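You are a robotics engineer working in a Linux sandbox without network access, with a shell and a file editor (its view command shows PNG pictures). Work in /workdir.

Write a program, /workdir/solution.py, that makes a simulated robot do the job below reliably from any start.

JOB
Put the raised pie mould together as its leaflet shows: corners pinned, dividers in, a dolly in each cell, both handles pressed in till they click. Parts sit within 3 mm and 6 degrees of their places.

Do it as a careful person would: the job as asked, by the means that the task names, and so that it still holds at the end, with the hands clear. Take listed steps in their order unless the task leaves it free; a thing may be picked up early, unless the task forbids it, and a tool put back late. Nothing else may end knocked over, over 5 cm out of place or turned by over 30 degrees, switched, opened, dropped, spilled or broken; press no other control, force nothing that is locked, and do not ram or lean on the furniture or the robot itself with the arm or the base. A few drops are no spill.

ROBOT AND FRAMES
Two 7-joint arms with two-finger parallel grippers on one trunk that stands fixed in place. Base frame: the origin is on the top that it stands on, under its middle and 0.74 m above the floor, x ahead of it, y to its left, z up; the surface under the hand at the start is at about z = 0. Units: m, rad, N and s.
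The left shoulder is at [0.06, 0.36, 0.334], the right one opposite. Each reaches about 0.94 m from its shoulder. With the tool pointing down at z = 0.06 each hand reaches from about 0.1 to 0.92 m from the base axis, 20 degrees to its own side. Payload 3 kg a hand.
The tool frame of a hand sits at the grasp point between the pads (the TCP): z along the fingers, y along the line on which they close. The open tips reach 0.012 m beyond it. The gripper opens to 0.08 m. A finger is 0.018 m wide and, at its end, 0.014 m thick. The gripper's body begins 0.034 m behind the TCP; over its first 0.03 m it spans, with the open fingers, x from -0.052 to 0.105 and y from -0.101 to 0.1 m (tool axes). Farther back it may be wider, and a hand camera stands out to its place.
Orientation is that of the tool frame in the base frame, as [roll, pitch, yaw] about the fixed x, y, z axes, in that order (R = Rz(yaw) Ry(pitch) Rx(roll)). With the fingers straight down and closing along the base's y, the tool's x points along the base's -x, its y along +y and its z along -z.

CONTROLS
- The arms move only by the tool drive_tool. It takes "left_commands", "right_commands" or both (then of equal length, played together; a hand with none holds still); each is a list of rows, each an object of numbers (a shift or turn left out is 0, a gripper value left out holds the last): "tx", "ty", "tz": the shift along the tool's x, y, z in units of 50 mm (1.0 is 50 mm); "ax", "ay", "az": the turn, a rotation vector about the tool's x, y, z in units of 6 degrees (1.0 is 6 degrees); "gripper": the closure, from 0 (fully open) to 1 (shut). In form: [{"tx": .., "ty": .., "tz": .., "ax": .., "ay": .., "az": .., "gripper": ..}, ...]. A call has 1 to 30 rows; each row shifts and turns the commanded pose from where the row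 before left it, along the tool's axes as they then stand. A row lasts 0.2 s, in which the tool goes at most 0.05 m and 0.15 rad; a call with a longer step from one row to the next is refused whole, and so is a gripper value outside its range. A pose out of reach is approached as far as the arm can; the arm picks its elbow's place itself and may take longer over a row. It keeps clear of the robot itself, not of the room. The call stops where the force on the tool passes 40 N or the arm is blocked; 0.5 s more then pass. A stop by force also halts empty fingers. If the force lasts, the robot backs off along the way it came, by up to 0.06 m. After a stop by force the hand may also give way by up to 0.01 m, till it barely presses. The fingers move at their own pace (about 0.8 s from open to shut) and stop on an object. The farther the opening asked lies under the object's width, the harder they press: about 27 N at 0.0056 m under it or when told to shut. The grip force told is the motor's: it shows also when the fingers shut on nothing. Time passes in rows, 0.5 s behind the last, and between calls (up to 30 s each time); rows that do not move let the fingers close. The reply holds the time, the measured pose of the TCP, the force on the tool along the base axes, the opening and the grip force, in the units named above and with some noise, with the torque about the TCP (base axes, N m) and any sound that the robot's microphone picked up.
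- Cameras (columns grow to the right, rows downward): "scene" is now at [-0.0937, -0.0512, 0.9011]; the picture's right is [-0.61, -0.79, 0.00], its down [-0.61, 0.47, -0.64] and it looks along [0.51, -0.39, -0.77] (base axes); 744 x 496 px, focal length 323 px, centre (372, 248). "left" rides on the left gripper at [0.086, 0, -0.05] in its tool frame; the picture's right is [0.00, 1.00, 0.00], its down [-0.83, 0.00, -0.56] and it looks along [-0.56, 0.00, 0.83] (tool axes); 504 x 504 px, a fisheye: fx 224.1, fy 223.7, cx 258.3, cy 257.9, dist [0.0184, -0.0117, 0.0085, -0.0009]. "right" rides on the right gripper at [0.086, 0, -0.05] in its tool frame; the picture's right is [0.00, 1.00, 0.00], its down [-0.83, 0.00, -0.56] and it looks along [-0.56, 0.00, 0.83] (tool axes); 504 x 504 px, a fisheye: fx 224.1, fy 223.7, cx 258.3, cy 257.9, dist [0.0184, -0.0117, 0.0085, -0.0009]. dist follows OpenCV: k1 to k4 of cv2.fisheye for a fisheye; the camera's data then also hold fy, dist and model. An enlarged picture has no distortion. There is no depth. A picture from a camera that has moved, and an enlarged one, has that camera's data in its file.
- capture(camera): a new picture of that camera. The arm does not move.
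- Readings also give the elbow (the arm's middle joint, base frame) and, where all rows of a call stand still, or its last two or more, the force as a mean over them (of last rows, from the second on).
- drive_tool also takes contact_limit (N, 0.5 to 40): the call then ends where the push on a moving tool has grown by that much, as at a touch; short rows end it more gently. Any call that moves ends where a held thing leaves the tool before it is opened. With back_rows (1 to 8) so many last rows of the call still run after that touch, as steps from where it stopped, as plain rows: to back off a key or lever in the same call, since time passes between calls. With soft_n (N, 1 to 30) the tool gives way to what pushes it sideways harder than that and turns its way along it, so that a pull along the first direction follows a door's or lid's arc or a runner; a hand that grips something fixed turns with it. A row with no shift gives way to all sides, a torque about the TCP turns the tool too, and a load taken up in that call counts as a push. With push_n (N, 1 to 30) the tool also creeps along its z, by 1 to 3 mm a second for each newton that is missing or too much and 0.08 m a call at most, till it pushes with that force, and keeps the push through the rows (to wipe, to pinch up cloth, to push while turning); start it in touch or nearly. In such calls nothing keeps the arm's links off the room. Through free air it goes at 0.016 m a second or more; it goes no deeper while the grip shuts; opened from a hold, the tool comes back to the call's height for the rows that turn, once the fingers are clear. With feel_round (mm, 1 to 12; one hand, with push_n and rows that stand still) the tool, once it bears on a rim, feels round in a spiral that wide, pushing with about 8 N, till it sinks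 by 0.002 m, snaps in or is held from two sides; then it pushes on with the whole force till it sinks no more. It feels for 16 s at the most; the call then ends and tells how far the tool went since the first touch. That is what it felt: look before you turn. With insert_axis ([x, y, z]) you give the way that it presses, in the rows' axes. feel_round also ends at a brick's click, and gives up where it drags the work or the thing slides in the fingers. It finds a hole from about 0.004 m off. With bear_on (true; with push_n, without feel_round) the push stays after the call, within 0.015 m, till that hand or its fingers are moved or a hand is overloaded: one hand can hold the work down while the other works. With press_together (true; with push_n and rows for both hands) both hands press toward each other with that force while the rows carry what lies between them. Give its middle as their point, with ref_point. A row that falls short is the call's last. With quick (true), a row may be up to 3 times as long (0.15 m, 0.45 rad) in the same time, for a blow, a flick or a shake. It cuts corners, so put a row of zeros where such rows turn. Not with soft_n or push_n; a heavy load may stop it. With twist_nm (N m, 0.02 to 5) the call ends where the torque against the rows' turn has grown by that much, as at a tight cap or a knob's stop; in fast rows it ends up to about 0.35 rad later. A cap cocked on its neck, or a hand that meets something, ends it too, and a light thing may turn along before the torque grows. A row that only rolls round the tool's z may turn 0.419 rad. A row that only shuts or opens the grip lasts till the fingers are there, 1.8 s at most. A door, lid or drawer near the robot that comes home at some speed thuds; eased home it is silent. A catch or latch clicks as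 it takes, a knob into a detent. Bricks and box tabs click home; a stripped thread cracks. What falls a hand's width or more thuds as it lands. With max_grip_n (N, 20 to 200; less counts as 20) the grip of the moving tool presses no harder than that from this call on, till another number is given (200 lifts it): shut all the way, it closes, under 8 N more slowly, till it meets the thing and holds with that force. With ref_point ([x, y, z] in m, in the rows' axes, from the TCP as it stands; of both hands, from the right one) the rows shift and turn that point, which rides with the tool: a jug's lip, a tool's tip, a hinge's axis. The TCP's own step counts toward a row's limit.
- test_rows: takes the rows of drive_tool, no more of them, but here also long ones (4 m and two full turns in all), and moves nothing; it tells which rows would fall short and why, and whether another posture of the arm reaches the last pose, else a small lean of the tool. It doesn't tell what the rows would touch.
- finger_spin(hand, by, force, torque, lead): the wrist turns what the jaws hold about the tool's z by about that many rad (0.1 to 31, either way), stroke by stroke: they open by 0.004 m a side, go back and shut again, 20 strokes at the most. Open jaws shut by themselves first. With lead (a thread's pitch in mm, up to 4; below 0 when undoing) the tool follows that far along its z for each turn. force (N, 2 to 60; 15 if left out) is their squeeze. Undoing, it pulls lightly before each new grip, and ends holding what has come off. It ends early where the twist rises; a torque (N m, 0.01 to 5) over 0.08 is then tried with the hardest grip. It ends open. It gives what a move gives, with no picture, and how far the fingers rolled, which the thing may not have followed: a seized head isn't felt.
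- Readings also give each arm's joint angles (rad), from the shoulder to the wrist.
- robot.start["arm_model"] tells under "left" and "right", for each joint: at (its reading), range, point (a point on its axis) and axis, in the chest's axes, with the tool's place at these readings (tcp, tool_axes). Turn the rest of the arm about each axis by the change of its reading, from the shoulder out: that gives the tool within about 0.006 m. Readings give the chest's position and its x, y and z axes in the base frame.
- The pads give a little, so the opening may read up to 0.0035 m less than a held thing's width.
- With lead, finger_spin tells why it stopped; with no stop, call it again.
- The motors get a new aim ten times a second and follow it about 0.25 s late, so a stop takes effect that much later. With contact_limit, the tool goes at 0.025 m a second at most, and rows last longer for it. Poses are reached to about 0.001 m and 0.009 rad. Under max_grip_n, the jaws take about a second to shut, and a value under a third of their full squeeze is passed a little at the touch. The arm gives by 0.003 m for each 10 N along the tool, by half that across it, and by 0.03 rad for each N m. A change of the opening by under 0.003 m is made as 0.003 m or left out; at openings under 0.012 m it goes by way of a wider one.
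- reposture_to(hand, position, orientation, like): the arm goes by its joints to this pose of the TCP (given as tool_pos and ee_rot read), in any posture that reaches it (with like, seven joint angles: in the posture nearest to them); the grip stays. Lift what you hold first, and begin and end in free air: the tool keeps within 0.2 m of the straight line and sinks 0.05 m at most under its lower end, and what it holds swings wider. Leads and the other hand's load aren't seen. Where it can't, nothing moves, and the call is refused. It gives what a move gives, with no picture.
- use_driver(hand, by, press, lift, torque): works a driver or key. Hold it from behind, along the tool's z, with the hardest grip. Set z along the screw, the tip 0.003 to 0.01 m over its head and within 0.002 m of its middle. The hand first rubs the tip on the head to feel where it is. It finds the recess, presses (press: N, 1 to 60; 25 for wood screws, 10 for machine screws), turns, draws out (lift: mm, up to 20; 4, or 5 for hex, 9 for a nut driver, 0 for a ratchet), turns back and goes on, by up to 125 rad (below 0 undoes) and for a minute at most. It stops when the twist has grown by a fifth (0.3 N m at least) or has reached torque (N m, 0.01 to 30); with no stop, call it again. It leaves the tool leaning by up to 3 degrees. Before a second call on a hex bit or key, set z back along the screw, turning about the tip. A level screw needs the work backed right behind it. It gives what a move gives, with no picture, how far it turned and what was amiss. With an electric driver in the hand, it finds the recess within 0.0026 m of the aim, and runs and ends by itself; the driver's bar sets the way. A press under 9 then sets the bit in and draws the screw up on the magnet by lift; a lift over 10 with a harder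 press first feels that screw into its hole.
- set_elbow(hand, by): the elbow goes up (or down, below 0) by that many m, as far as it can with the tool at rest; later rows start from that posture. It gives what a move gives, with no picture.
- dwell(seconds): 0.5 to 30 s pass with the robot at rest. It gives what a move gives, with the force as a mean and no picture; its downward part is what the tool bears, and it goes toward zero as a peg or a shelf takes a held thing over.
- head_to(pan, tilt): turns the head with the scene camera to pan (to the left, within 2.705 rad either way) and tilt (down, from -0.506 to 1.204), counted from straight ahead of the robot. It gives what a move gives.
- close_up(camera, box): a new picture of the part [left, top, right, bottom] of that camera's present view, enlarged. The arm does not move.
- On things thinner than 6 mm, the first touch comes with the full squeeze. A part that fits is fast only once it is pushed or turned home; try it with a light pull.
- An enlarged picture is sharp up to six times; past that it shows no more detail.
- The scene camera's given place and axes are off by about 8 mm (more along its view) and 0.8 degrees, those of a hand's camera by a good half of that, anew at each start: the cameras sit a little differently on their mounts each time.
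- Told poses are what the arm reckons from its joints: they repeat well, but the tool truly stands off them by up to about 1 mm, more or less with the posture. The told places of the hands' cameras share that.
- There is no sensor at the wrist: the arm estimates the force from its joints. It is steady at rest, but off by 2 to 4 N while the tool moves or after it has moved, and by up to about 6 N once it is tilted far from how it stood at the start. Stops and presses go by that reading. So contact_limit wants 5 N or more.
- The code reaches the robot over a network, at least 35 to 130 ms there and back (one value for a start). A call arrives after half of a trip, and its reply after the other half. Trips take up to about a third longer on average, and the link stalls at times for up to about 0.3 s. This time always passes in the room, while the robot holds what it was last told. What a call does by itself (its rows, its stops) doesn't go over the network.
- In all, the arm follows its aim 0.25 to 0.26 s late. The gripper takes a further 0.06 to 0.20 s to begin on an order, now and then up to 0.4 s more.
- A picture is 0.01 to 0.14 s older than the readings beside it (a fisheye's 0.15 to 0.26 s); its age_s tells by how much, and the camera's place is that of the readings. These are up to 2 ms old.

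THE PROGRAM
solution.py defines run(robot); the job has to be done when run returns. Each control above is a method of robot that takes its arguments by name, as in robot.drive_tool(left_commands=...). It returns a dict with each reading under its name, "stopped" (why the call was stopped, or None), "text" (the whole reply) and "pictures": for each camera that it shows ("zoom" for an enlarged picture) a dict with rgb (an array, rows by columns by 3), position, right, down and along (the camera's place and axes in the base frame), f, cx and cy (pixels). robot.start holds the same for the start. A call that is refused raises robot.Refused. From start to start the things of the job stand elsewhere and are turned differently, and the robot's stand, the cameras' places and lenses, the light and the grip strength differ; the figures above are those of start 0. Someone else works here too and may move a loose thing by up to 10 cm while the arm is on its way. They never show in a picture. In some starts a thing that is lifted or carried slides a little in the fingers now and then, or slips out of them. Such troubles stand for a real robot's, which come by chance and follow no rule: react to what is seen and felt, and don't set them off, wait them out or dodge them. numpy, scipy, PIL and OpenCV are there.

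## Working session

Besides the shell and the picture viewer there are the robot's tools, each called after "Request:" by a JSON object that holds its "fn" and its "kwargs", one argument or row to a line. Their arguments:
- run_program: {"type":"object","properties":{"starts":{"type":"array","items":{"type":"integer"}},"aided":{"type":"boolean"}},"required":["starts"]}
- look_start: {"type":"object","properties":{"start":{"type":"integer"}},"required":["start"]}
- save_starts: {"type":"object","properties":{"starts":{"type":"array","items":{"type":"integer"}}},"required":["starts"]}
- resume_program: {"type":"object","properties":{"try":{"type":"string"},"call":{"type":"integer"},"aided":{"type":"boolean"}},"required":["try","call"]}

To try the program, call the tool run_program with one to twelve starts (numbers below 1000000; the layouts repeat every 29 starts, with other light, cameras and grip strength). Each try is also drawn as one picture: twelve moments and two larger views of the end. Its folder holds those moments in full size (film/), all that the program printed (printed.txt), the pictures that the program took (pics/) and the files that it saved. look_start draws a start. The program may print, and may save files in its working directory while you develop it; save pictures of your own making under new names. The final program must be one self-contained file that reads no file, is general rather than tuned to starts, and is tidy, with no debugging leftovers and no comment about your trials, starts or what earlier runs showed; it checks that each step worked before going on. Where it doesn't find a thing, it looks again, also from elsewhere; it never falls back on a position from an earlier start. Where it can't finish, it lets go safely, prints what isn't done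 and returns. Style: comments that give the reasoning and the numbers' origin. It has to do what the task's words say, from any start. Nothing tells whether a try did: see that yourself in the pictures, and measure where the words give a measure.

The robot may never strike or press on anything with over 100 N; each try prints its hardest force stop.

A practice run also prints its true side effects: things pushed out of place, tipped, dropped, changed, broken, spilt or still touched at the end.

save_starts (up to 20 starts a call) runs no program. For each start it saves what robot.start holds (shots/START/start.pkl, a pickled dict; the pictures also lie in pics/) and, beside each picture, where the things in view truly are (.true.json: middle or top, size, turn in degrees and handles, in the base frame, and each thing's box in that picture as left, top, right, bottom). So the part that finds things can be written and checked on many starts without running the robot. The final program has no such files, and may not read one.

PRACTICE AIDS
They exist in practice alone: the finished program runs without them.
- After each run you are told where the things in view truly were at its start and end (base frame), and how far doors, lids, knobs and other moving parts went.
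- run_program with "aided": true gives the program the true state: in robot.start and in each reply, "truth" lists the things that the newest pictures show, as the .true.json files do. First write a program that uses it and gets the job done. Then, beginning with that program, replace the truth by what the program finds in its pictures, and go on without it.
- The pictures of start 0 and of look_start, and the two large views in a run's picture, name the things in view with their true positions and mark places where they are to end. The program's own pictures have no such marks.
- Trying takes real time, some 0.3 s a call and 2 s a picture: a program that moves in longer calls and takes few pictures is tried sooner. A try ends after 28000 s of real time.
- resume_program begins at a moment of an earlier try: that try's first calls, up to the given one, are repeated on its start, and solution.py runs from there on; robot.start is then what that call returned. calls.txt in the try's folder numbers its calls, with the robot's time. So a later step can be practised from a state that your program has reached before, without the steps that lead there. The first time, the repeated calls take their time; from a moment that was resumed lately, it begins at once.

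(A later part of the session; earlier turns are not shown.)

```bash
cd /workdir && cat src/g_rescue.py src/e_stray.py
```

```text
# ------------------------------------------------------- planning for a fallen part
# A fallen part is picked up by whatever grip there is room for.  The left hand then takes it
# over in mid-air, and the right one takes it back with its usual grip.

MID_AIR = (0.28, -0.2, 0.22), (0.42, 0.05, 0.36)  # corners of the space where the hands meet
APART = 0.008  # between the hands: each arm may be 1 mm off, the part in the fingers 3 mm


@functools.cache
def pinches(kind, ahead, lean, skew, count):
    """Random grips at a kind's PINCHES as rows like those of grips(), the firmest first.

    The tool points along `ahead` (part's frame), give or take `lean` about the line on which
    the fingers close; that line is off square by up to `skew`, which the pads set right.
    """
    part, rows = Boxes.of([(kind.shape, np.eye(4))]), []
    for xs, zs, axis, width in PINCHES[kind]:
        axis = unit(np.cross(Z, ahead + 1e-6 * X)) if axis is None else axis
        if abs(axis @ ahead) > 0.8:
            continue
        across, draw = unit(np.cross(axis, ahead)), functools.partial(RNG.uniform, size=count)
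        points = np.c_[draw(*xs) * RNG.choice([-1, 1], count), np.zeros(count), draw(*zs)]
        yaw, roll, tilt = (most * draw(-1, 1) * draw(0, 1) for most in (skew, skew, lean))
        turn = Rotation.from_euler("ZXZ", np.c_[yaw, roll, PI * RNG.integers(2, size=count)])
        R = np.c_[across, axis, np.cross(across, axis)] @ turn.as_matrix()
        # How far the fingertips go past the pinch: a thin part on the table leaves no room.
        depth = draw(-1, 10) if skew else np.full(count, 10)
        corner = 10.3 * abs(np.cos(tilt)) + 8.9 * abs(np.sin(tilt))
        tools = np.tile(np.eye(4), (count, 1, 1))
        tools[:, :3, 3] = (points + (depth - corner)[:, None] * R[:, :, 2]) * MM
        tools[:, :3, :3] = R @ Rotation.from_rotvec(np.outer(tilt, Y)).as_matrix()
        askew = np.hypot(yaw, roll)
        span = width + 3 * np.ceil((width / np.cos(askew) + 18 * np.tan(askew) - width - 1.5) / 3)
        cost = (0.3 * (10 - depth) + 0.05 * norm(points - kind.shape.middle() / MM)
                + 7 * askew + abs(tilt))
        # A leaning finger reaches a flat thing with its corner only: ask for 12 mm of either pad.
        firm = (depth + 3 - width / 2 * abs(roll) > 6 * abs(np.sin(2 * tilt))) & (span < 76)
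        for gap in np.unique(span[firm]):
            chosen = np.flatnonzero(firm & (span == gap))
            hand = hand_boxes(min(gap * MM + TAKE_PLAY, 0.08))
            for by in 0, 0.012, 0.024, 0.04:  # the tips have to get past knuckles and ribs
                if len(chosen):
                    chosen = chosen[part.to_boxes(hand, drawn(tools[chosen], by), 0.003) > 0.002]
            rows += [(cost[i], tools[i], gap * MM) for i in chosen]
    return sorted(rows, key=lambda row: row[0])


def stray_grips(taking, part):
    """Grips for a part that lies anyhow, of those for which the hand has room."""
    rows, found = pinches(part.kind, tuple(-part.pose[2, :3].round(2)), 1.4, 0.6, 6000), []
    for width in {row[2] for row in rows}:
        some = [row for row in rows if row[2] == width]
        free = taking.room(width).for_hand(part.pose @ np.array([row[1] for row in some]))
        found += itertools.compress(some, free > HAND_ROOM)
    return sorted(found, key=lambda row: row[0])


def plan_pick(scene, arm, part):
    """The firmest grip that the arm has on a part that lies anyhow, or None."""
    taking, best = way_to_take(scene, arm, part), None
    for extra, grip, width in stray_grips(taking, part)[:1000]:
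        if best and best.cost < extra + 0.6:
            break
        over, cost = taking(part.pose @ grip, width)
        better = extra + cost.min(initial=np.inf) < (best.cost if best else np.inf)
        if better and any(between_grips(part.kind, (grip, width), grips(part.kind)[:40])):
            best = Plan(extra + cost.min(), part, grip, width, over[cost.argmin()], pinch=True)
    return best


def way_out(room, T):
    """Three poses that lift a fallen part, with a step aside if something overhangs it."""
    def way(step, height):
        return backed(T, height), flat(*step) @ backed(T, height + 0.004), flat(*step) @ backed(T, 0.04)

    def tightness(choice):
        up, aside, _ = way(*choice)
        line = np.r_[np.linspace(T, up, 8), np.linspace(up, aside, 6),
                     np.linspace(aside, backed(aside, 0.08), 20)]
        lengths = norm(np.diff(line[:, :3, 3], axis=0))
        return lengths @ (0.02 + np.maximum(1 - room.for_hand(line[1:]) / 0.005, 0) ** 2)

    choices = zip(RNG.uniform(-0.015, 0.015, (200, 2)), RNG.uniform(0.003, 0.03, 200))
    return way(*min([((0, 0), 0.01), *choices], key=tightness))


def plan_lay_down(scene, arm, part):
    """Posture and pose with which a hand lays a part on the bare table, as flat as it can."""
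    room = Room(scene, arm, part.width + PUT_PLAY, without=part)
    poses = np.array([flat(*RNG.uniform((0.15, scene.side), (0.6, scene.left)))
                      @ pose(turn=RNG.normal(0, (0.5, 0.5, 0))) @ hand_down(yaw, 0)
                      for yaw in RNG.uniform(-PI, PI, 3000)])
    poses[:, 2, 3] -= Boxes.of([(part.shape, part.local)]).lowest(poses)
    free = floor_room(scene, part, poses @ part.local)
    cost = (poses @ part.local)[:, 2] @ np.r_[part.shape.middle(), 1] - free
    for T in poses[free > 0.01][cost[free > 0.01].argsort()]:
        over, strains = descents(room, T, 0.05)
        if len(over):
            return over[strains.argmin()], T
    raise Trouble(f"there is no room to lay the {part.name} down")


def pushed(room, part, T, step):
    """Yield the tool's and the part's pose as shut fingers push it along, while both have room.

    The fingers are slippery, so they push square to the surface that they meet; the part gives
    way as if its weight rested on all its edges alike.
    """
    P, points, hand = part.pose, part.shape.points[::4], hand_boxes(0)
    gyration = apply(P, points)[:, :2].var(0).sum()
    # Its pose is known to 2 mm, so some of its points seem to lie within what it touches.
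    sunk = [(room.small.to_points(apply(raised(P, 0.002), points)) == 0).sum() + 6]
    while room.for_hand(T[None])[0] > HAND_ROOM and sunk[-1] <= sunk[0]:
        yield T, P
        T, world = pose(step) @ T, apply(P, points)
        gaps = hand.to_points(apply(inv(raised(T, -0.002)), world[:, None] + 1e-4 * np.array([0 * X, X, Y])))
        i = gaps[:, 0].argmin()
        normal = np.r_[gaps[i, 1:] - gaps[i, 0], 0] / 1e-4
        if gaps[i, 0] < 0.003:
            middle = apply(P, part.shape.middle())
            moment = np.cross(world[i] - middle, normal)[2]
            push = (0.003 - gaps[i, 0]) / (normal @ normal + moment ** 2 / gyration + 0.1)
            P = pose(middle + push * normal, push * moment / gyration * Z) @ pose(-middle) @ P
            sunk.append((room.small.to_points(apply(raised(P, 0.002), points)) == 0).sum())
            off_the_table = step[0] < 0 and world[:, 0].min() < 0.02
            if off_the_table or room.large.to_points(world).min() == 0:
                return


def beside(scene, room, part, count=4000):
    """Yield random poses of the shut hand with its tips just beside a part."""
    points, boxes = apply(part.pose, part.shape.points), Boxes.of([(part.shape, part.pose)])
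    hands = [hand_down(yaw, lean) for yaw, lean in RNG.normal((0, 0.15), (9, 0.5), (count, 2))]
    tools = np.array([pose(-fingertip(T)) @ T for T in hands])
    offsets = tools[:, :3, 3].copy()
    for _ in range(60):
        tips = RNG.uniform(points.min(0) - 0.025, points.max(0) + (0.025, 0.025, -0.002), (count, 3))
        tips[:, 2] = np.maximum(tips[:, 2], scene.ground(tips) + 0.003)
        tools[:, :3, 3] = tips + offsets
        near = tools[abs(boxes.to_boxes(room.hand, tools, 0.01) - 0.006) < 0.003]
        yield from near[room.for_hand(near) > HAND_ROOM]


def plan_nudge(scene, arm, part):
    """(posture, start, end) of a push with the shut fingers that gives the hand room at a part."""
    around, beyond = Room(scene, arm, 0), Room(scene, arm, 0, without=part)
    points, found = apply(part.pose, part.shape.points), []
    later, twin = scene.imagine()
    for T in itertools.islice(beside(scene, around, part), 1500):
        step = 0.002 * unit((points[RNG.integers(len(points))] - fingertip(T)) * (X + Y))
        over, cost = descents(around, T, 0.05)
        way = list(itertools.islice(pushed(beyond, part, T, step), RNG.integers(15, 45) * bool(len(over))))
        q = over
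        for tool, _ in way[::5] + way[-1:]:
            q = arm.follow(q, tool)
            cost = np.maximum(cost, strain(beyond, q))
        if np.isfinite(cost).any() and norm(apply(way[-1][1], part.shape.points) - points).max() > 0.01:
            twin[part].put(way[-1][1], None)
            pick = plan_pick(later, arm, twin[part])
            # Where no one push is enough, any push gives the next one a new chance.
            found.append((0.3 * cost.min() + (pick.cost if pick else 99), over[cost.argmin()], T, way[-1][0]))
            note('      nudge', found[-1][0], len(way), (way[-1][1] - part.pose)[:2, 3], yaw_of(way[-1][1] @ inv(part.pose)))
            if len(found) == 25:
                break
    if not found:
        raise Trouble(f"the hand has no way to get at the {part.name}")
    return min(found, key=lambda row: row[0])[1:]


def squared(kind, T, gap):
    """A part's pose in the hand once the pads, which shut to that gap, have set it square."""
    faces = [T[1, :3] * (X + Y if axis is None else axis)
             for _, _, axis, width in PINCHES[kind] if abs(width * MM - gap) < 0.005]
    face = unit(max(faces, key=norm, default=T[1, :3]))
    return pose(turn=np.cross(T[:3, :3] @ face, Y)) @ T


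def lever(part, T, grip):
    """The arm on which a part at T pulls round the line between the pads by its weight."""
    return abs(np.cross(part.shape.middle() - grip[:3, 3], T[2, :3]) @ grip[:3, 1])


def passable(given, given_width, taken, taken_width):
    """Whether one hand can come to its grip on a part, and the other then leave its own."""
    giver, taker = (hand_boxes(round(width + TAKE_PLAY, 3)) for width in (given_width, taken_width))
    T = inv(given) @ taken
    return all(giver.to_boxes(taker, np.array([drawn(T, by), raised(T, by)])).min() > APART
               for by in np.linspace(0, 0.1, 11))


@functools.cache
def helping_grips(kind):
    """Pinches from all sides, the firmest first; faces are held more firmly than edges."""
    rows = [(cost + 20 * width, grip, width)
            for ahead in SIDES for cost, grip, width in pinches(kind, tuple(ahead), 0, 0, 1)]
    return sorted(rows, key=lambda row: row[0])


def between_grips(kind, present, wanted):
    """Yield the helping grips that go with the present grip and with one of the wanted ones."""
    for cost, *grip in helping_grips(kind):
        if passable(*present, *grip):
            fitting = (extra for extra, *other in wanted if passable(*grip, *other))
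            yield from ((cost + extra, *grip) for extra in itertools.islice(fitting, 1))


def useful_grips(scene, arm, part):
    """The usual grips with which a part goes to a place, or at least to a spot on the way."""
    kind, rows = part.kind, []
    putting = way_to_put(scene, arm.beside(REST, 0.08), part)
    goals = [(0, scene.base.pose @ T) for T in scene.open_places(kind)]
    goals += [(4, pose_of(holder) @ T) for holder, T in free_spots(scene, part)[:2]]
    for extra, grip, width in grips(kind)[:150]:
        costs = (detour + putting(raised(T @ turn @ grip, early(kind, grip)), width)[1].min(initial=np.inf)
                 for detour, T in goals for turn in kind.symmetries())
        rows += [(extra + cost, grip, width) for cost in itertools.islice(filter(np.isfinite, costs), 1)]
    return sorted(rows, key=lambda row: row[0])


def stations(scene, arm, part):
    """(cost, pose, posture) in which an arm holds its part out and can draw back, the best first."""
    room = Room(scene, arm.beside(REST, 0.08), part.width + TAKE_PLAY, without=part)
    grip, found = inv(part.local), []
    for turn in Rotation.random(200, RNG).as_rotvec():
        T = pose(RNG.uniform(*MID_AIR), turn)
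        back, cost = descents(room, T @ grip, LIFT, drawn)
        cost = cost + 0.2 * norm(back - arm.q) + 30 * lever(part, T, grip)
        if len(back):
            found.append((cost.min(), T, arm.follow(back[[cost.argmin()]], T @ grip)[0]))
    return sorted(found, key=lambda row: row[0])


def plan_pass(scene, giver, part):
    """The giver's posture, and the other arm's plan to take over the part that it holds."""
    taker, present, best = giver.other, (inv(part.local), part.width), None
    wanted = useful_grips(scene, giver if giver.name == "right" else taker, part)
    options = [(cost + 20, *grip, True) for cost, *grip in between_grips(part.kind, present, wanted)]
    if taker.name == "right":
        options += [(*row, False) for row in wanted if passable(*present, *row[1:])]
    held_out = [(cost, T, q, taker.beside(q, part.width + TAKE_PLAY))
                for cost, T, q in stations(scene, giver, part)[:50]]
    for extra, grip, width, pinch in sorted(options, key=lambda row: row[0])[:30]:
        for cost, T, q, other in held_out:
            if best and best[1].cost < extra + cost + 1:
                break
            over, more = descents(Room(scene, other, width + TAKE_PLAY, part), T @ grip, 0.09, drawn)
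            more = more + extra + cost + 0.2 * norm(over - taker.q) + 30 * lever(part, T, grip)
            if more.min(initial=np.inf) < (best[1].cost if best else np.inf):
                best = q, Plan(more.min(), part, grip, width, over[more.argmin()], pinch=pinch)
    if not best:
        raise Trouble(f"the hands have no way to pass the {part.name}")
    return best
# ----------------------------------------------------------------------- fallen parts

SIDES = unit(RNG.normal(size=(400, 3)))  # directions from which a part may be seen


@functools.cache
def outlines(shape):
    """For each of the SIDES: 40 points on the edges seen from it, their directions, their length."""
    rows = []
    for side in SIDES:
        eye = shape.middle() + 0.25 * side
        points = shape.edges_from(eye)
        length = np.cumsum(~shape.hides(eye, points, -0.1 * MM) * norm(np.cross(shape.along, side)))
        pick = np.searchsorted(length, np.linspace(0, length[-1], 42)[1:-1])
        rows.append((points[pick] - shape.middle(), shape.along[pick], length[-1]))
    return [np.array(column, np.float32) for column in zip(*rows)]


def changed(view, before):
    """Pixels at or near a change of colour since a picture from the same pose (to 2 px)."""
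    new, old = (cv2.GaussianBlur(v.log, (0, 0), 0.8) for v in (view, before))
    new -= np.median((new - old)[40:300, 100:400], (0, 1))
    near = np.ones((5, 5))
    beyond = np.maximum(new - cv2.dilate(old, near), cv2.erode(old, near) - new).max(2)
    return np.clip(cv2.dilate(beyond, np.ones((7, 7))) / 0.04 - 1, 0, 1)


def pixel_size(view):
    """Of a pixel on the table, a little to the side of the camera."""
    return 1.1 * view.camera[2, 3] / view.data["f"]


def strange_edges(scene, view):
    """The edges in a picture that no known thing explains: twice their heading, complex."""
    rows, columns = np.gradient(cv2.GaussianBlur(view.log, (0, 0), 0.8), axis=(0, 1))
    doubled = ((rows - 1j * columns) ** 2).mean(2)
    strength = abs(doubled)
    weight = strength / (cv2.dilate(strength, np.ones((5, 5))) + 1e-12)
    for before in scene.first_views:
        if view.fisheye and abs(before.camera - view.camera).max() < 0.02:
            weight *= changed(view, before)
    radius = max(round(1.5 * MM / pixel_size(view)), 2)
    for thing in scene.present():
        T = inv(view.camera) @ thing.pose
        for uv in seen_edges(view, thing.shape, T, scene.screens(view, thing))[1]:
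            cv2.circle(weight, np.rint(uv).astype(int), radius, 0, -1)
    for shape, T in view.hand[:2]:
        uv = view.pixels(apply(T, shape.corners())).clip(-9999, 9999)
        cv2.fillConvexPoly(weight, cv2.convexHull(uv.astype(np.int32)), 0)
    return doubled / (strength + 0.025 ** 2) * weight


def tinted(view, grey, least, most):
    """1 for the pixels whose brightness and warmth lie within bounds."""
    image = cv2.GaussianBlur(view.log, (0, 0), 0.8) - grey
    tint = np.dstack([image.mean(2), image[..., 0] - image[..., 2]])
    return np.all((tint > least) & (tint < most), 2).astype(np.float32)


def sampled(field, uv):
    """A field's values at the nearest pixels; 0 outside of the picture."""
    u, v = np.rint(uv + 1).clip(0, np.array(field.shape[::-1]) + 1).astype(int).T
    return np.pad(field, 1)[v, u].T


class Hunt:
    """Searches pictures for a part in any pose: many guesses, of which the best breed."""

    def __init__(self, scene, part, views):
        self.scene, self.part, self.views = scene, part, views
        self.edges = [strange_edges(scene, view) for view in views]
        self.tints = [tinted(view, scene.first_views[0].grey(), *COLOURS[part.kind]) for view in views]
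        low, high = max(part.shape.boxes, key=lambda box: np.prod(box[1] - box[0]))
        self.core = low + (high - low) * np.array(list(itertools.product((0.25, 0.75), repeat=3)))

    def colour(self, turns, middles, blur=0):
        """Share of the main body that has the part's colour in the pictures."""
        points, share = (self.core - self.part.shape.middle()) @ turns.swapaxes(1, 2) + middles[:, None], 0
        for view, tint in zip(self.views, self.tints):
            tint = cv2.dilate(tint, np.ones((2 * round(blur / pixel_size(view) / 2) + 1,) * 2))
            share += sampled(tint, view.pixels(apply(inv(view.camera), points))).mean(1)
        return share / len(self.views)

    def doubts(self, T):
        """Whether the part cannot be at T: in the air, within something, or of the wrong colour."""
        share = self.colour(T[None, :3, :3], apply(T, self.part.shape.middle())[None])[0]
        return share < 0.4 or not self.scene.could_rest(self.part, T)

    def score(self, turns, middles, blur):
        """Length of the drawn edges that lie along strange ones, less a share for the rest."""
        points, along, length = outlines(self.part.shape)
        total = np.zeros(len(turns))
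        for view, edges in zip(self.views, self.edges):
            width = max(blur / pixel_size(view), 1)
            field = gaussian_filter(edges, width) * width  # about 1 on a lone edge
            field /= np.maximum(abs(field), 1)
            R = (view.camera[:3, :3].T @ turns).astype(np.float32)
            P = apply(inv(view.camera), middles).astype(np.float32)[:, None]
            side = ((-P @ R)[:, 0] @ SIDES.T.astype(np.float32)).argmax(1)
            P = points[side] @ R.swapaxes(1, 2) + P
            uv = view.pixels(P)
            run = (view.pixels(P + MM * along[side] @ R.swapaxes(1, 2)) - uv) @ [1, 1j] + 1e-9
            match = (sampled(field, uv) * run.conj() / run).real.mean(1)
            total += (match - 0.1) * length[side] / length.max()
        return np.maximum(total, 0) * np.sqrt(self.colour(turns, middles, blur) + 0.01)

    def guesses(self, spots, count):
        """Poses at the spots: lying on any side on what is there, or leaning on something."""
        shape = self.part.shape
        half = np.ptp(shape.corners(), axis=0) / 2
        axis = RNG.choice(3, count, p=half ** -2 / (half ** -2).sum())  # broad sides down, mostly
        angles = np.array([(0, PI / 2, 0), (PI / 2, 0, 0), (0, 0, 0)])[axis]
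        turns = Rotation.from_euler("xyz", np.c_[PI * RNG.integers(2, size=count), np.zeros(count),
                                                 RNG.uniform(-PI, PI, count)])
        leaning = RNG.random(count) < 0.3
        tilts = Rotation.from_rotvec(RNG.normal(0, 0.4, (count, 3)) * leaning[:, None])
        turns = (tilts * turns * Rotation.from_rotvec(angles)).as_matrix()
        middles = spots[RNG.integers(len(spots), size=count)]
        middles[:, 2] += abs(turns[:, 2]) @ half
        return turns, middles

    def best(self, spots, count):
        """The likeliest poses near the spots on the table, the best first."""
        spots = np.c_[spots, self.scene.ground(np.c_[spots, np.zeros(len(spots))])]
        busy, size = 0, norm(np.ptp(self.part.shape.corners(), axis=0))
        for view, edges, tint in zip(self.views, self.edges, self.tints):
            edges = edges * cv2.dilate(tint, np.ones((5, 5)))  # only where strange edges bound its colour
            uv = view.pixels(apply(inv(view.camera), spots + (0, 0, 0.01)))
            crowd = cv2.GaussianBlur(abs(edges), (0, 0), size / 4 / pixel_size(view))
            busy = busy + np.sqrt(map_coordinates(crowd, uv.T[::-1], order=0))
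        spots = spots[np.argsort(-busy)[:3000]]
        turns, middles = self.guesses(spots, count)
        for blur in np.array([4, 4, 3, 3, 2, 2, 1.5, 1, 1]) * MM:
            pieces = np.array_split(np.arange(len(turns)), len(turns) // 13000 + 1)
            score = np.concatenate([self.score(turns[i], middles[i], blur) for i in pieces])
            kept = self.distinct(turns, middles, score, 1.5 * blur, 200)
            parents = np.tile(kept, 40)
            shake = RNG.normal(size=(len(parents), 6)) * RNG.uniform(0, blur, (len(parents), 1))
            shake[:len(kept)] = 0
            turns = Rotation.from_rotvec(shake[:, 3:] * (6, 6, 2) / size).as_matrix() @ turns[parents]
            middles, score = middles[parents] + shake[:, :3], score[kept]
        poses = np.tile(np.eye(4), (len(score), 1, 1))
        poses[:, :3, :3], poses[:, :3, 3] = turns[:len(score)], middles[:len(score)]
        kept = self.distinct(turns, middles, score, 0.008, 4)
        note('   hunt', self.part.name, score[kept].round(2), middles[kept[0]])
        return list(poses[kept] @ pose(-self.part.shape.middle()))

    def distinct(self, turns, middles, score, spacing, count):
        """The best guesses, leaving out those that fill nearly the same box as a better one."""
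        order = np.argsort(-score)[:3000]
        half = np.ptp(self.part.shape.corners(), axis=0) / 2
        if not self.part.kind.turns:
            half[:2] = 0
        kept = []
        while len(order) and len(kept) < count:
            kept.append(order[0])
            sines = np.sqrt(abs(1 - (turns[order] * turns[order[0]]).sum(1) ** 2))
            reversed_ = turns[order, :, 2] @ turns[order[0], :, 2] < 0
            away = norm(middles[order] - middles[order[0]])
            away += np.minimum((sines * half).max(1) / 2 + reversed_, 0.01)
            order = order[away > spacing]
        return np.array(kept)


def suspects(scene, part, top):
    """Yield poses in which a lost part seems to show in the pictures from above."""
    last = part.pose
    seats = scene.seats(part) + [(scene.base, T) for T in scene.open_places(part.kind)]
    fits = []
    for T in [last] + [holder.pose @ T for holder, T in seats]:
        if scene.could_rest(part, T):
            part.put(T, None)
            fits.append(scene.measure(part, top.nearest(T), part.kind.play))
    part.put(last, None)
    fits.sort(key=lambda fit: -fit.support)
    yield from (fit.pose for fit in fits[:2] if fit.support > 0.3)
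    hunt = Hunt(scene, part, top.views)
    spots = RNG.uniform((-0.05, scene.side, 0.001), (scene.back, scene.left, 0.001), (30000, 3))
    for leaflet in (thing for thing in scene.things if thing.shape is LEAFLET):
        spots = spots[Boxes.of([(LEAFLET, leaflet.pose)]).to_points(spots) > 0]
    while True:
        T = hunt.best(spots[:, :2], 100000)[0]
        yield T
        spots = spots[norm(spots - apply(T, part.shape.middle())) > 0.05]
```

```bash
cd /workdir && cat src/e_scene.py
```

```text
# ----------------------------------------------------------------------------- scene

# A fit's support is 0.5 to 0.7 where the thing is, and 0.2 to 0.35 where it is not.
SURE, LIKELY = 0.45, 0.37
UNSEEN = -1.0

# How far a fit may stray: (x, y, z in mm, turns in mrad).
STEADY = (0.7, 0.7, 0.5, 2, 2, 5)
NEARLY = (1.5, 1.5, 1.5, 8, 8, 8)  # as far as the two arms may disagree
TWISTED = (1.5, 1, 2, 30, 70, 20)


class Thing:
    """A shape at a pose.  It moves with its holder: the rack, block, base or hand."""

    def __init__(self, name, shape, T=np.eye(4), holder=None, kind=None):
        self.name, self.shape, self.kind = name, shape, kind
        self.width = None    # between the pads, while it is held
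        self.taken = None    # its pose in the hand as the fingers shut, or after a slide
        self.lost = False    # a part whose pose is only where it was last known to be
        self.astray = False  # a part that stands neither on the table nor down in a slot
        self.home = False    # seen or felt to be down in its place
        self.clicked, self.fell, self.nudges = False, False, 0
        self.put(T, holder)

    def put(self, T, holder):
        self.holder = holder
        self.local = inv(pose_of(holder)) @ T

    @property
    def pose(self):
        return pose_of(self.holder) @ self.local

    def corners(self):
        return apply(self.pose, self.shape.corners())


def pose_of(holder):
    return holder.pose if holder else np.eye(4)


class TopView:
    """The table from above, on a grid, at any height; made from several pictures."""

    CELL = 0.003
    XS, YS = np.arange(-0.1, 0.8, CELL), np.arange(-1.0, 0.7, CELL)

    def __init__(self, views, load=None):
        self.views = views
        self.clear = np.ones(views[0].rgb.shape[:2], np.uint8)
        if load:  # a part in the hand covers the same pixels in every picture
            uv = views[-1].pixels(apply(inv(views[-1].camera) @ load.pose, load.shape.points))
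            cv2.fillConvexPoly(self.clear, cv2.convexHull(uv.astype(np.int32)), 0)
            self.clear = cv2.erode(self.clear, np.ones((21, 21)))
        self.layers = {}

    def layer(self, cue, z):
        """A cue at height z (mm), as a mean in which the nearest cameras count most."""
        if (cue, z) not in self.layers:
            grid = np.stack(np.meshgrid(self.XS, self.YS, z * MM, indexing="ij"), -1)[:, :, 0]
            total, weights = 0, 1.0
            for view in self.views:
                P = apply(inv(view.camera), grid)
                uv = view.pixels(P).astype(np.float32)
                image = cv2.remap(view.log, uv, None, cv2.INTER_LINEAR) - view.grey()
                weight = view.shows(uv, 6) * cv2.remap(self.clear, uv, None, 0) / norm(P) ** 5
                total, weights = total + weight * getattr(self, cue)(image), weights + weight
            self.layers[cue, z] = gaussian_filter(total / weights, 0.7)
        return self.layers[cue, z]

    @staticmethod
    def wood(image):
        return np.clip((image[..., 0] - image[..., 2] - 0.15) / 0.3, 0, 1)

    @staticmethod
    def light(image):
        return np.clip(image.mean(2), -0.6, 0.6)

    @staticmethod
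    def edge(image):
        """+1 on an edge along x, -1 on one along y: twice its heading, as a complex number."""
        gx, gy = np.gradient(image, axis=(0, 1))
        doubled = ((gy - 1j * gx) ** 2).mean(2)
        return doubled / (abs(doubled) + 0.04 ** 2)

    def scan(self, probes, yaws, allowed):
        """Yield score and pose where a pattern of (cue, weight, z, points) probes fits best."""
        best = np.full(allowed.shape, -9, np.float32)
        heading = np.zeros(allowed.shape)
        pad, (rows, columns) = 90, allowed.shape
        for yaw in yaws:
            score = np.zeros_like(best)
            for cue, weight, z, points in probes:
                spin = np.exp(-2j * yaw) if cue == "edge" else 1
                field = (self.layer(cue, z) * spin).real * weight / len(points)
                field = np.pad(field.astype(np.float32), pad)
                cells = points * MM @ flat(yaw=yaw)[:2, :2].T / self.CELL
                for i, j in np.rint(cells).astype(int) + pad:
                    score += field[i:i + rows, j:j + columns]
            heading[score > best] = yaw
            best = np.maximum(best, score)
        best[~allowed] = -9
        while best.max() > 0:
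            i, j = np.unravel_index(best.argmax(), best.shape)
            yield best[i, j], flat(self.XS[i], self.YS[j], 0, heading[i, j])
            best[max(i - 5, 0):i + 6, max(j - 5, 0):j + 6] = -9

    def table_side(self):
        """y of the table's right edge: the one long line along x beyond the arm's foot."""
        score = self.layer("edge", 0).real[(self.XS > 0.08) & (self.XS < 0.6)].mean(0)
        score[self.YS > FOOT[1, 3] - 0.15] = 0
        note('side', self.YS[score.argmax()].round(3), score.max().round(2))
        return self.YS[score.argmax()] if score.max() > 0.25 else None

    def nearest(self, T):
        return sorted(self.views, key=lambda view: apart(view.camera, T))[:2]

    def inside(self, T, low, high):
        grid = np.stack(np.meshgrid(self.XS, self.YS, 0, indexing="ij"), -1)[:, :, 0]
        P = apply(inv(T), grid)
        return np.all((P > low) & (P < high), -1)


def rim(half_x, half_y, count):
    """Points round a rectangle."""
    t = np.linspace(-1, 1, count, endpoint=False)
    one = np.ones(count)
    return np.c_[np.r_[t, one, -t, -one] * half_x, np.r_[-one, t, one, -t] * half_y]


def level_edges(items, z, weights):
    """Probes for the edges at height z (mm) that run along x and along y."""
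    points = np.vstack([apply(T, shape.points) for shape, T in items]) / MM
    along = np.vstack([shape.along @ T[:3, :3].T for shape, T in items])
    found = [points[(abs(points[:, 2] - z) < 1) & (abs(along[:, k]) > 0.9), :2] for k in (0, 1)]
    return [("edge", sign * weight, z, spots[::len(spots) // 40 + 1])
            for sign, weight, spots in zip((1, -1), weights, found) if weight and len(spots)]


def pattern(shape, riders):
    """How to search the top view for a shape: its probes and the headings to try."""
    if shape is LEAFLET:  # its white margin against the darker table; it faces the robot
        probes = [("light", sign, 3, np.c_[np.linspace(-200, 200, 16), np.full(16, 2 + 6 * sign)])
                  for sign in (1, -1)]
        for z, sign in itertools.product((25, 50, 85), (1, -1)):
            x, y = 210 - 6 * sign, z / np.tan(LEAFLET_SLOPE)
            probes.append(("light", sign / 3, z, np.array([(x, y), (-x, y)])))
        return probes, np.arange(-0.4, 0.4, 0.02) - PI / 2
    if shape is DOLLY.shape:  # wood within its knob and body, none round them
        rings = ((0.5, 85, 6), (0.3, 50, 16), (0.2, 3, 16), (-0.3, 85, 26), (-0.4, 50, 30),
                 (-0.3, 3, 30))
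        return [("wood", w, z, rim(r, r, 3)) for w, z, r in rings], np.arange(0, PI / 2, 0.13)
    if shape is TRAY:  # it lies square to the table
        return level_edges([(shape, np.eye(4))], 18, (0.7, 0.7)), np.arange(-0.3, 0.3, 0.02)
    x, y, z = np.rint(shape.bounds()[1] / MM)
    items = [(shape, np.eye(4))] + [(part.shape, part.local) for part in riders]
    wall_tops = level_edges(items, z + 60, (0.5, 0))
    if shape is BASE:
        return level_edges(items[:1], z, (0.7, 0.7)) + wall_tops, np.arange(0, 2 * PI, 0.04)
    probes = [("wood", 0.6, z, rim(x - 6, y - 6, 5)), ("wood", 0.4, z, rim(0.57 * x, 0.57 * y, 2)),
              ("wood", -0.5, z, rim(x + 6, y + 6, 4)), ("wood", -0.5, 3, rim(x + 6, y + 6, 4))]
    for part in riders:  # black handles and brass heads tell the block's front from its back
        if part.kind in (HANDLE, PIN):
            weight, height = (-0.2, 50) if part.kind is HANDLE else (0.03, 85)
            probes.append(("wood", weight, height, part.local[None, :2, 3] / MM))
    return probes + level_edges(items[:1], z, (0.15, 0.15)) + wall_tops, np.arange(0, 2 * PI, 0.05)


class Scene:
    """What is known of the table."""

    def __init__(self):
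        self.things = []
        self.base, self.rack, self.block = map(Thing, ("base", "rack", "block"), (BASE, RACK, BLOCK))
        self.side = UNSEEN  # y of the table's right edge; the room's wall stands just beyond it
        self.back = 1.0   # x of the wall behind the table
        self.left = 0.8   # y from which on the other kit lies
        self.first_views = []

    def riders(self, holder):
        return [thing for thing in self.things if thing.holder is holder]

    def load(self, arm):
        return next(iter(self.riders(arm)), None)

    def present(self):
        return [thing for thing in self.things if not thing.lost]

    def ground(self, spots):
        """Height of what a fallen part would lie on at each of the spots."""
        height = np.zeros(len(spots))
        tops = [(thing, thing.shape.boxes[0][1]) for thing in self.things
                if thing.shape in (BASE, RACK, BLOCK, TRAY)]
        if not self.loose(LONG):  # the rim of the mould
            tops.append((self.base, np.array([92, 34, 74]) * MM))
        for holder, corner in tops:
            height[np.all(abs(apply(inv(holder.pose), spots))[:, :2] < corner[:2], 1)] = corner[2]
        return height

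    def near_ground(self, point):
        return abs(point[2] - self.ground(point[None])[0]) < 0.007

    def imagine(self):
        """A copy of the scene in which things can be moved about, and each thing's twin in it."""
        later, twin = copy.copy(self), {thing: copy.copy(thing) for thing in self.things}
        later.things = list(twin.values())
        later.base, later.rack, later.block = twin[self.base], twin[self.rack], twin[self.block]
        for thing in later.things:
            thing.holder = twin.get(thing.holder, thing.holder)
        return later, twin

    def loose(self, kind):
        return [part for part in self.things if part.kind is kind and part.holder is not self.base]

    def open_places(self, kind):
        """Empty places on the base, the farthest from the arm's foot first."""
        taken = [part.local for part in self.riders(self.base) if part.kind is kind]
        places = [T for T in kind.places if all(apart(T, other) > 0.02 for other in taken)]
        return sorted(places, key=lambda T: -apart(self.base.pose @ T, FOOT))

    def screens(self, view, member):
        """What may hide a thing in a picture."""
        return view.hand + [(other.shape, inv(view.camera) @ other.pose)
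                            for other in self.present() if other is not member]

    def seats(self, part):
        """(holder, pose on it) of the empty slots and holes in the wood that take such a part."""
        return [(holder, T) for holder, slots in ((self.rack, IN_RACK), (self.block, IN_BLOCK))
                for kind, T in slots if kind is part.kind
                and all(apart(rider.local, T) > 0.01 for rider in self.riders(holder))]

    def lose(self, part):
        part.put(part.pose, None)
        part.lost, part.home = True, False

    def seat_at(self, part, T):
        """(holder, pose) of the empty slot or place in which a part at T stands, or None."""
        for holder, seat in self.seats(part) + [(self.base, P) for P in self.open_places(part.kind)]:
            off = inv(holder.pose @ seat) @ T
            askew = wrap(yaw_of(off), 2 * PI / part.kind.turns) if part.kind.turns else 0
            if norm(off[:3, 3]) < 0.005 and max(abs(askew), tilt_of(off)) < 0.12:
                return holder, holder.pose @ seat
        return None

    def could_rest(self, part, T):
        """Whether a part at T touches something and does not lie within anything."""
        boxes = Boxes.of([(TABLE, np.eye(4))] + [(other.shape, other.pose) for other in self.present()])
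        core = 0.8 * part.shape.points + 0.2 * part.shape.middle()
        within = np.mean(boxes.to_points(apply(raised(T, 0.003), core)) == 0)
        touching = boxes.to_points(apply(T, part.shape.points)).min() < 0.006
        return touching and within < 0.2 or bool(self.seat_at(part, T))

    def settle(self, part, T):
        """Note where a lost part was seen: in a slot or its place, on its feet, or astray."""
        seat = self.seat_at(part, T)
        if not seat and part.kind in (DOLLY, HANDLE) and tilt_of(T) < 0.12 and T[2, 3] < 0.004:
            seat = None, on_table(T)
        holder, T = seat or (None, T)
        part.put(T, holder)
        part.lost, part.astray = False, not seat
        part.fell |= part.astray

    def measure(self, thing, views, spread, pivot=None, alone=False, starts=None):
        """Fit a thing's pose.  spread: (x, y, z in mm, turns in mrad) in the pivot's frame.

        The search is random and may catch a wrong edge, so the best of some starts counts.
        """
        pivot = thing.pose if pivot is None else pivot
        members, fits = [thing] + ([] if alone else self.riders(thing)), []
        for start in starts or [np.eye(4)] * 2:
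            sights = []
            for view, member in itertools.product(views, members):
                A, B = inv(view.camera) @ pivot @ start, inv(pivot) @ member.pose
                sights.append((view, member.shape, lambda x, A=A, B=B: A @ moved(x) @ B,
                               self.screens(view, member)))
            fits.append(Fit(sights, np.maximum(spread, 1e-3) * 0.001))
            fits[-1].pose = pivot @ start @ moved(fits[-1].x) @ inv(pivot) @ thing.pose
        fit = max(fits, key=lambda fit: fit.support - fit.doubt)
        note('   fit', thing.name, 'held' * (type(thing.holder).__name__ == 'Arm') + 'alone' * alone, (np.r_[(inv(pivot) @ fit.pose @ inv(thing.pose) @ pivot)[:3, 3], turn_of(inv(pivot) @ fit.pose @ inv(thing.pose) @ pivot)] * 1000).round(1), 'sup %.2f %.2f n %d' % (fit.support, 1 - fit.doubt, fit.count))
        return fit

    def measure_freely(self, part, views, guesses, far=2, doubts=None):
        """Fit a part that may be some mm off in any way from one of some guesses."""
        fits, before, size = [], part.pose, np.ptp(part.shape.corners(), axis=0)
        swing = 2 * far / np.sqrt(norm(size) ** 2 - size ** 2) * (1, 1, bool(part.kind.turns))
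        for T in guesses:
            part.put(T, part.holder)
            for _ in range(2):
                fit = self.measure(part, views, (far, far, far, *swing),
                                   part.pose @ pose(part.shape.middle()), starts=[np.eye(4)])
                part.put(fit.pose, part.holder)
            if doubts and doubts(fit.pose):
                fit.support = fit.evidence = 0
            fits.append(fit)
        part.put(before, part.holder)
        return max(fits, key=lambda fit: fit.evidence)

    def right_way_round(self, part, views):
        """A part's pose; that of a long wall is turned round if its ribs show on the other face."""
        if part.kind is not LONG:
            return part.pose
        fits = [[self.measure(part, [view], NEARLY, starts=[flat(yaw=yaw)] * 2) for view in views]
                for yaw in (0, PI)]
        note('RIBS', [[(round(f.evidence), f.count) for f in row] for row in fits])
        # Ribs are faint, but on a bare face chance finds half as many edges as elsewhere.
        merit = [sum(fit.evidence + 0.15 * fit.count for fit in row) for row in fits]
        return part.pose @ flat(yaw=PI * np.argmax(merit))

    def measure_on_table(self, thing, views, far=3, alone=False):
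        """Fit a thing that may have slid on the table by some mm."""
        swing = 0.7 * far / abs(thing.shape.corners()[:, :2]).max()  # as far at its ends
        # Most of a dolly's edges are round and fit at any heading: try its body at several.
        headings = np.arange(-2, 3) * PI / 10 if thing.kind is DOLLY else (0, 0)
        return self.measure(thing, views, (far, far, 0.7, 2, 2, swing),
                            flat(*thing.corners().mean(0)[:2]), alone,
                            [flat(yaw=yaw) for yaw in headings])

    def find(self, thing, top, known):
        """Put a thing where the top view shows it; False if it is nowhere to be seen.

        A thing that is known already is sought round its last place and heading.
        """
        probes, yaws = pattern(thing.shape, self.riders(thing))
        before, allowed = thing.pose, top.inside(np.eye(4), -2, (2, self.left + 0.2, 2))
        if known:
            allowed &= top.inside(on_table(before), -0.16, 0.16)
            yaws = yaws if thing.kind else yaws[abs(wrap(yaws - yaw_of(before))) < 1.2]
        for other in self.present():
            if other is not thing and not other.holder:
                low, high = other.shape.bounds()
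                allowed &= ~top.inside(other.pose, low - 0.018, high + 0.018)
        best = 0, None
        for score, T in itertools.islice(top.scan(probes, yaws, allowed), 5):
            thing.put(T, None)
            fit = self.measure_on_table(thing, top.nearest(T), 4)
            note('      score %.2f' % score)
            likely = fit.support > LIKELY or thing.shape is LEAFLET  # that is drawn only roughly
            if likely and score + fit.support > max(best[0], 1.05):
                best = score + fit.support, on_table(fit.pose)
        thing.put(best[1] if best[0] else before, None)
        note('find', thing.name, best[0], thing.pose[:2, 3], np.degrees(yaw_of(thing.pose)))
        return best[0] > 0
```

```bash
cd /workdir && cat exp/x11.py | head -60; for r in 040 041 042; do echo == $r; tail -c 1500 runs/${r}_start136/printed.txt; done; grep -n "STOP" runs/039_start136/*.txt | cut -c1-250 | head; ls runs/039_start136
```

```text
def run(robot):
    robot.start.setdefault('pictures',{})
    a=Linkage('right');q0=np.array(robot.start['right_joint angles']);g=np.array([-0.1,-0.2,-0.4,2.6,-0.1,1.,-0.1]);t=robot.start['time']
    def go(q):
        nonlocal t
        T=a.chain(q)[8]
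        try: r=robot.reposture_to(hand='right',like=q.tolist(),position=T[:3,3].tolist(),orientation=Rotation.from_matrix(T[:3,:3]).as_euler('xyz').tolist())
        except robot.Refused as e: return print('refused',e)
        print('%.1f'%(r['time']-t),np.array(r['right_joint angles'])-q,r['stopped']);t=r['time'];return r
    r=go(g*.9+q0*.1);print(re.sub('(left|right|chest|head)[_ ].*\n','',r['text']))
    go(q0)
== 040
time: 1388.9
left_tool_pos: [0.4243, 0.3597, 0.607]
left_ee_rot: [3.14, -0.009, -3.14]
left_wrist_force: [-1.5, -0.4, 2.0]
left_wrist_torque: [-0.02, -0.09, -0.03]
left_finger_gap: 0.0545
left_grip_force: 0.0
left_joint angles: [0.002, -0.497, 0.0, 1.85, -0.002, 1.799, 0.003]
left_elbow: [-0.018, 0.3601, 0.651]
right_tool_pos: [0.5779, -0.5529, 0.5915]
right_ee_rot: [2.072, 0.12, 2.143]
right_wrist_force: [-1.3, 0.3, 1.0]
right_wrist_torque: [0.08, -0.16, 0.03]
right_finger_gap: 0.058
right_grip_force: 0.0
right_joint angles: [0.307, -0.443, -0.7, 2.07, 0.745, 0.838, 0.133]
right_elbow: [0.0011, -0.4339, 0.6469]
the right wrist leant on something, up to 166 N
chest position: [-0.0001, 0.0002, 0.3339]
chest axes: [[1.0, -0.0003, 0.0001], [0.0003, 1.0, -0.0002], [-0.0001, 0.0002, 1.0]]
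head pan, tilt: [-0.431, 1.044]
stops so far: 1
stopped (right hand): the arm was blocked; the commanded 
== 041
[0.801, -0.173, -0.93, 2.257, 0.398, 0.635, 0.274] [0.6298, -0.4123, 0.3577] None
== 042
2.2 [ 0.02  -0.005 -0.023  0.003 -0.004 -0.004  0.005] None
time: 1389.3
head pan, tilt: [-0.431, 1.044]
2.2 [-0.007  0.     0.007  0.001 -0.002 -0.005  0.002] None
runs/039_start136/log.txt:263:[38] STOP stopped in row 2 (right hand): it sank and bears again, or is held from two sides; the commanded pose is now the measured one [-0.9  0.2 -0.9] 0.0065
runs/039_start136/log.txt:296:[47] STOP stopped in row 2 (right hand): it sank and bears again, or is held from two sides; the commanded pose is now the measured one [-0.1  0.5  5.3] 0.004
runs/039_start136/log.txt:1190:[186] STOP stopped in row 2 (right hand): it sank and bears again, or is held from two sides; the commanded pose is now the measured one [-1.3  1.1 -0.1] 0.048
runs/039_start136/log.txt:1217:[193] STOP stopped (right hand): the force on the tool passed its limit at 86 N (the readings are from after the stop); the commanded pose is now the measured on [-0.2 -0.1 -0.6] 0.058
runs/039_start136/log.txt:1220:[193] STOP stopped in row 1 (right hand): the arm was blocked; the commanded pose is now the measured one [-1.  -1.1  0.6] 0.065
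calls.txt
film.png
log.txt
printed.txt
solution.py
```

```bash
cd /workdir && sed -n 1205,1225p runs/039_start136/log.txt | cut -c1-220; grep -n "86 N" runs/039_start136/calls.txt | cut -c1-100; head -c 600 runs/039_start136/calls.txt; echo; awk '$0 ~ /138[0-9]\./' runs/039_start136/calls.txt | cut -c1-400 | head -12
```

```text
[191]    fit handle held [-0.5  0.3  1.4  3.9 10.   3.6] sup 0.73 0.74 n 147
[192]    fit block  [-0.4 -0.5 -0.6  4.1 -2.  -3. ] sup 0.75 0.75 n 505
[193]    fit handle held [ 0.6  0.   1.  -0.2  5.4 -0.6] sup 0.67 0.69 n 148
[193]    fit handle held [ 0.5  0.   3.7 -0.6 15.8 -0.4] sup 0.54 0.56 n 147
[193]    fit handle held [ 0.6 -0.   1.1  0.1  5.5 -3.4] sup 0.68 0.69 n 149
[193]    fit block alone [-0.   0.1 -0.1  0.1  0.8 -0.9] sup 0.57 0.57 n 674
[193]       miss [ 0.9 -0.1 -0.4] lag [0.1 0.1] [ 2.  2. -3.] [-1.4  1.5  1.1]
[193]       miss [-0.   0.2  0.3] lag [ 1. -0.] [ 1.  2. -3.] [-0.9  0.7  0. ]
[193]    binds 6.452213523070034 [-2.2  0.3  2.5]
[193]    seat [-0.95   1.218 -0.355] [-0.4  0.7  1.2]
[193] MOVE handle base [0.12 0.  ] cost 5.6 lean 0.30 [-0.1 -0.2 -0.4  2.6 -0.1  1.  -0.1] [-0.7  0.3  0.2  2.6 -2.6 -0.4 -2.6] t 1351.6
[193] route 85
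[193] STOP stopped (right hand): the force on the tool passed its limit at 86 N (the readings are from after the stop); the commanded pose is now the measured on [-0.2 -0.1 -0.6] 0.058
[193] TROUBLE the arm was stopped on its way
[193]    stop at [-0.183  0.208  0.321]
[193] STOP stopped in row 1 (right hand): the arm was blocked; the commanded pose is now the measured one [-1.  -1.1  0.6] 0.065
[193] route 0
[193] route 0
[194] route 0
[195] route 0
[196]    fit leaflet  [-0.4 -1.9  0.   0.2 -0.1 -0.9] sup 0.49 0.51 n 114
1 1.7 s reposture_to
2 3.6 s reposture_to
3 5.2 s reposture_to
4 6.0 s drive_tool
5 6.0 s capture
6 7.4 s drive_tool
7 7.5 s capture
8 7.5 s close_up
9 7.9 s capture
10 9.4 s reposture_to
11 9.5 s capture
12 11.2 s reposture_to
13 11.2 s capture
14 34.9 s drive_tool
15 36.9 s reposture_to
16 36.9 s close_up
17 39.1 s drive_tool
18 40.7 s drive_tool
19 40.8 s close_up
20 42.9 s drive_tool
21 43.9 s drive_tool
22 45.5 s drive_tool
23 47.3 s drive_tool
24 49.7 s reposture_to
25 49.7 s close_up
26 51.2 s close_up
27 52.3 s drive_tool
28 56.3 s drive_tool
29 56.3 s close_up
30 59.0 s drive_tool
31 
761 1383.0 s drive_tool
762 1385.4 s reposture_to
763 1387.7 s reposture_to
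764 1387.7 s close_up
```

```bash
cd /workdir && grep -H " side " runs/0*_start136/log.txt runs/019_start108/log.txt | cut -c1-120; grep -n "refused\|off posture" runs/039_start136/log.txt | cut -c1-200; cat tools/dev.py | head -60; cat exp/b3.py; df -h . | tail -1; du -sh runs
```

```text
runs/024_start136/log.txt:[6] side -0.679 0.63
runs/035_start136/log.txt:[6] side -0.679 0.64
runs/039_start136/log.txt:[6] side -0.679 0.65
runs/019_start108/log.txt:[6] side -0.778 0.6
247:[35] refused [ 0.466  0.218  0.38   2.164 -0.222  0.96  -0.396] [ 0.135 -0.225  0.575  2.45   1.491 -0.439 -2.613]
248:[35] refused [ 0.319 -0.005  0.456  2.306  0.632  0.269 -1.504] [ 0.135 -0.225  0.575  2.45   1.491 -0.439 -2.613]
276:[42] off posture [ 0.003 -0.062 -0.025  0.009  0.044 -0.049 -0.026] 0.01806180827983059
282:[44] refused [-0.234 -0.195  0.531  2.637 -2.077 -0.049 -1.585] [-0.165 -0.115  0.26   2.758 -2.413 -0.361 -1.923]
446:[71] off posture [ 0.261  0.003 -0.26  -0.003  0.006  0.003  0.001] 0.020795115122318637
477:[77] off posture [ 0.229 -0.412 -0.178 -0.039  0.262  0.347 -0.186] 0.14029936238958432
519:[81] off posture [ 0.192 -0.416 -0.299 -0.032  0.334  0.351 -0.144] 0.12705395008749415
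521:[81] off posture [-0.077  0.     0.054  0.005  0.029 -0.029 -0.025] 0.015144254932694659
872:[147] refused [ 0.026 -0.077 -0.264  2.686  0.599  1.66  -2.461] [-0.24   0.208  0.212  2.564  1.328  2.331 -2.228]
874:[147] off posture [-0.07   0.026  0.035  0.005  0.032 -0.047 -0.016] 0.01708844650287091
875:[147] off posture [-0.066  0.097  0.052 -0.012  0.014 -0.071  0.083] 0.03778026804329403
973:[151] off posture [-0.016  0.096 -0.014 -0.009  0.019 -0.077  0.04 ] 0.02965022193463876
1197:[188] off posture [ 0.004 -0.055 -0.002  0.002 -0.028 -0.045  0.011] 0.01783869690857881
import pickle,sys,time
import glob
note=print
for f in sorted(glob.glob('/workdir/src/*.py')): exec(compile(open(f).read(),f,'exec'))
np.set_printoptions(precision=3,suppress=True,linewidth=200)
def told(p):
    T=np.eye(4);R=np.stack([p['right'],p['down'],p['along']],1);u,_,v=np.linalg.svd(R);T[:3,:3]=u@v;T[:3,3]=p['position'];return T
def tool(r,h):
    T=np.eye(4);T[:3,:3]=Rotation.from_euler('xyz',r[h+'_ee_rot']).as_matrix();T[:3,3]=r[h+'_tool_pos'];return T
def six(x): return pose(x[:3],x[3:6])
def draw(view,items,sc=2,txt=''):
    im=cv2.resize((255*(view.rgb/255.)**.75).astype(np.uint8),None,fx=sc,fy=sc,interpolation=cv2.INTER_CUBIC)
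    for k,(shape,T,scr) in enumerate(items):
        for u in seen_edges(view,shape,T,scr)[1]:
            x,y=np.rint((u+.5)*sc-.5).astype(int); im[y,x]=[(0,255,0),(255,0,255),(0,255,255),(255,255,0)][k%4]
    cv2.putText(im,txt,(3,14),0,.45,(255,255,0))
    return im
def sheet(ims,cols,f='/workdir/view/a.png'):
    h=max(i.shape[0] for i in ims);w=max(i.shape[1] for i in ims)
    ims=[np.pad(i,((0,h-i.shape[0]),(0,w-i.shape[1]),(0,0))) for i in ims]
    while len(ims)%cols: ims.append(ims[0]*0)
    cv2.imwrite(f,np.vstack([np.hstack(ims[i:i+cols]) for i in range(0,len(ims),cols)])[...,::-1])
def dimfit(make,dims,sig,sights,spread,x0=None,its=(4,3,2,1.5,1,1)):
    "sights: (view, place(x), screens); joint fit of dims (dict, mm) and x"
    keys=list(sig);x=np.zeros(len(spread)) if x0 is None else x0.copy();d0=dict(dims);dims=dict(dims)
    for gate in its:
        sh=make(**dims);alt=[make(**{**dims,k:dims[k]+1e-4}) for k in keys];A=[];r=[];w=[]
        for view,place,scr in sights:
            T=place(x);eye=inv(T)[:3,3];con=lambda s:s.points+s.radius[:,None]*unit(np.cross(s.along,s.points-eye))
            P,uv,run=seen_edges(view,sh,T,scr)
            if not len(P): continue
            from scipy.spatial import cKDTree
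            idx=cKDTree(con(sh)).query(P)[1];n=run[:,::-1]*[-1,1]
            J=[((view.pixels(apply(place(x+d),P))-uv)*n).sum(1)/1e-6 for d in 1e-6*np.eye(len(x))]+[((view.pixels(apply(T,con(s)[idx]))-uv)*n).sum(1)/1e-4 if len(s.points)==len(sh.points) else 0*idx for s in alt]
            c=edge_strength(view,uv,run,np.full(len(P),10.),81);l,m,rr=c[:,:-2],c[:,1:-1],c[:,2:]
            wh=(np.arange(1,80)-40+np.clip((rr-l)/np.maximum(2*(2*m-l-rr),1e-9),-1,1))/4
            near=((m>l)&(m>=rr))*m*m/(m*m+.035**2)*np.exp(-.5*(wh/gate)**2);k=near.argmax(1);i=np.arange(len(P))
            A.append(np.stack(J,1));r.append(wh[i,k]);w.append(near[i,k])
        A,r,w=map(np.concatenate,(A,r,w));pr=np.r_[spread,[sig[k] for k in keys]]**-2.
        H=(A.T*w)@A+np.diag(pr);s=np.linalg.solve(H,(A.T*w)@r-pr*np.r_[x,[dims[k]-d0[k] for k in keys]])
        x+=s[:len(x)]
        for k,v in zip(keys,s[len(x):]): dims[k]+=v
    print('support %.2f rms %.2f'%(w.mean(),np.sqrt((w*r*r).sum()/w.sum())),' '.join('%s=%.2f(%.2f)'%(k,dims[k],e) for k,e in zip(keys,np.sqrt(np.diag(np.linalg.inv(H)))[len(x):])))
    return dims,x
sys.path.insert(0,'/workdir/tools')
from plot import truth
def tpose(t): return flat(*t['centre'][:2],t['foot_top_z'][0],np.radians(t['yaw']))
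def calview(p,run):
    M,Mn=pickle.load(open('/workdir/exp/mount.pkl','rb'))[run,p['hand']];return View(p,told(p)@inv(Mn)@M)
keep=lambda *a:None
SH={'leaflet':LEAFLET,'base':BASE,'rack':RACK,'block':BLOCK,'tray':TRAY,**{k.name:k.shape for k in ORDER}};KD={k.name:k for k in ORDER}
def shots(run):
    d=sorted(glob.glob(f'/workdir/runs/*{run}/shots.pkl'))[-1][:-4]
    return [s for f in sorted(glob.glob(d+'*.pkl')) for s in pickle.load(open(f,'rb'))]
def sview(s):
    return View({**s['data'],'rgb':cv2.imdecode(s['png'],1)},s['camera'],[(sh,inv(s['mount'])@T) for sh,T in hand_shapes(s['gap'])[:3]])
def sscene(s):
    sc=Scene();sc.things=[Thing(n,SH[n],T,None,KD.get(n)) for n,T,h in s['things']]
    for t,(n,T,h) in zip(sc.things,s['things']):
        t.held=h=='right'
exec(open('/workdir/tools/dev.py').read())
S=shots('024_start136');sc=sscene(S[8]);print(sc.side,sc.back)
a,l=Linkage('right'),Linkage('left');a.other=l;l.other=a
q0=np.array([0.801,-0.173,-0.93,2.257,0.398,0.635,0.274]);qs=np.array([0.307,-0.443,-0.7,2.07,0.745,0.838,0.133]);g=np.array([-0.1,-0.2,-0.4,2.6,-0.1,1.,-0.1]);s=np.array([1.5,1.4,-1.7,2.8,1.3,1.3,.5])
R=Route(Room(sc,a,.058),s,g);print(R.margins(np.array([s,q0,qs,g])))
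for k in range(6):
    P=R.find()
    for q in P: print('  ',q.round(2),a.chain(q)[8,:3,3])
/dev/vda        252G  3.2G   78G   4% /
1.6G	runs
```

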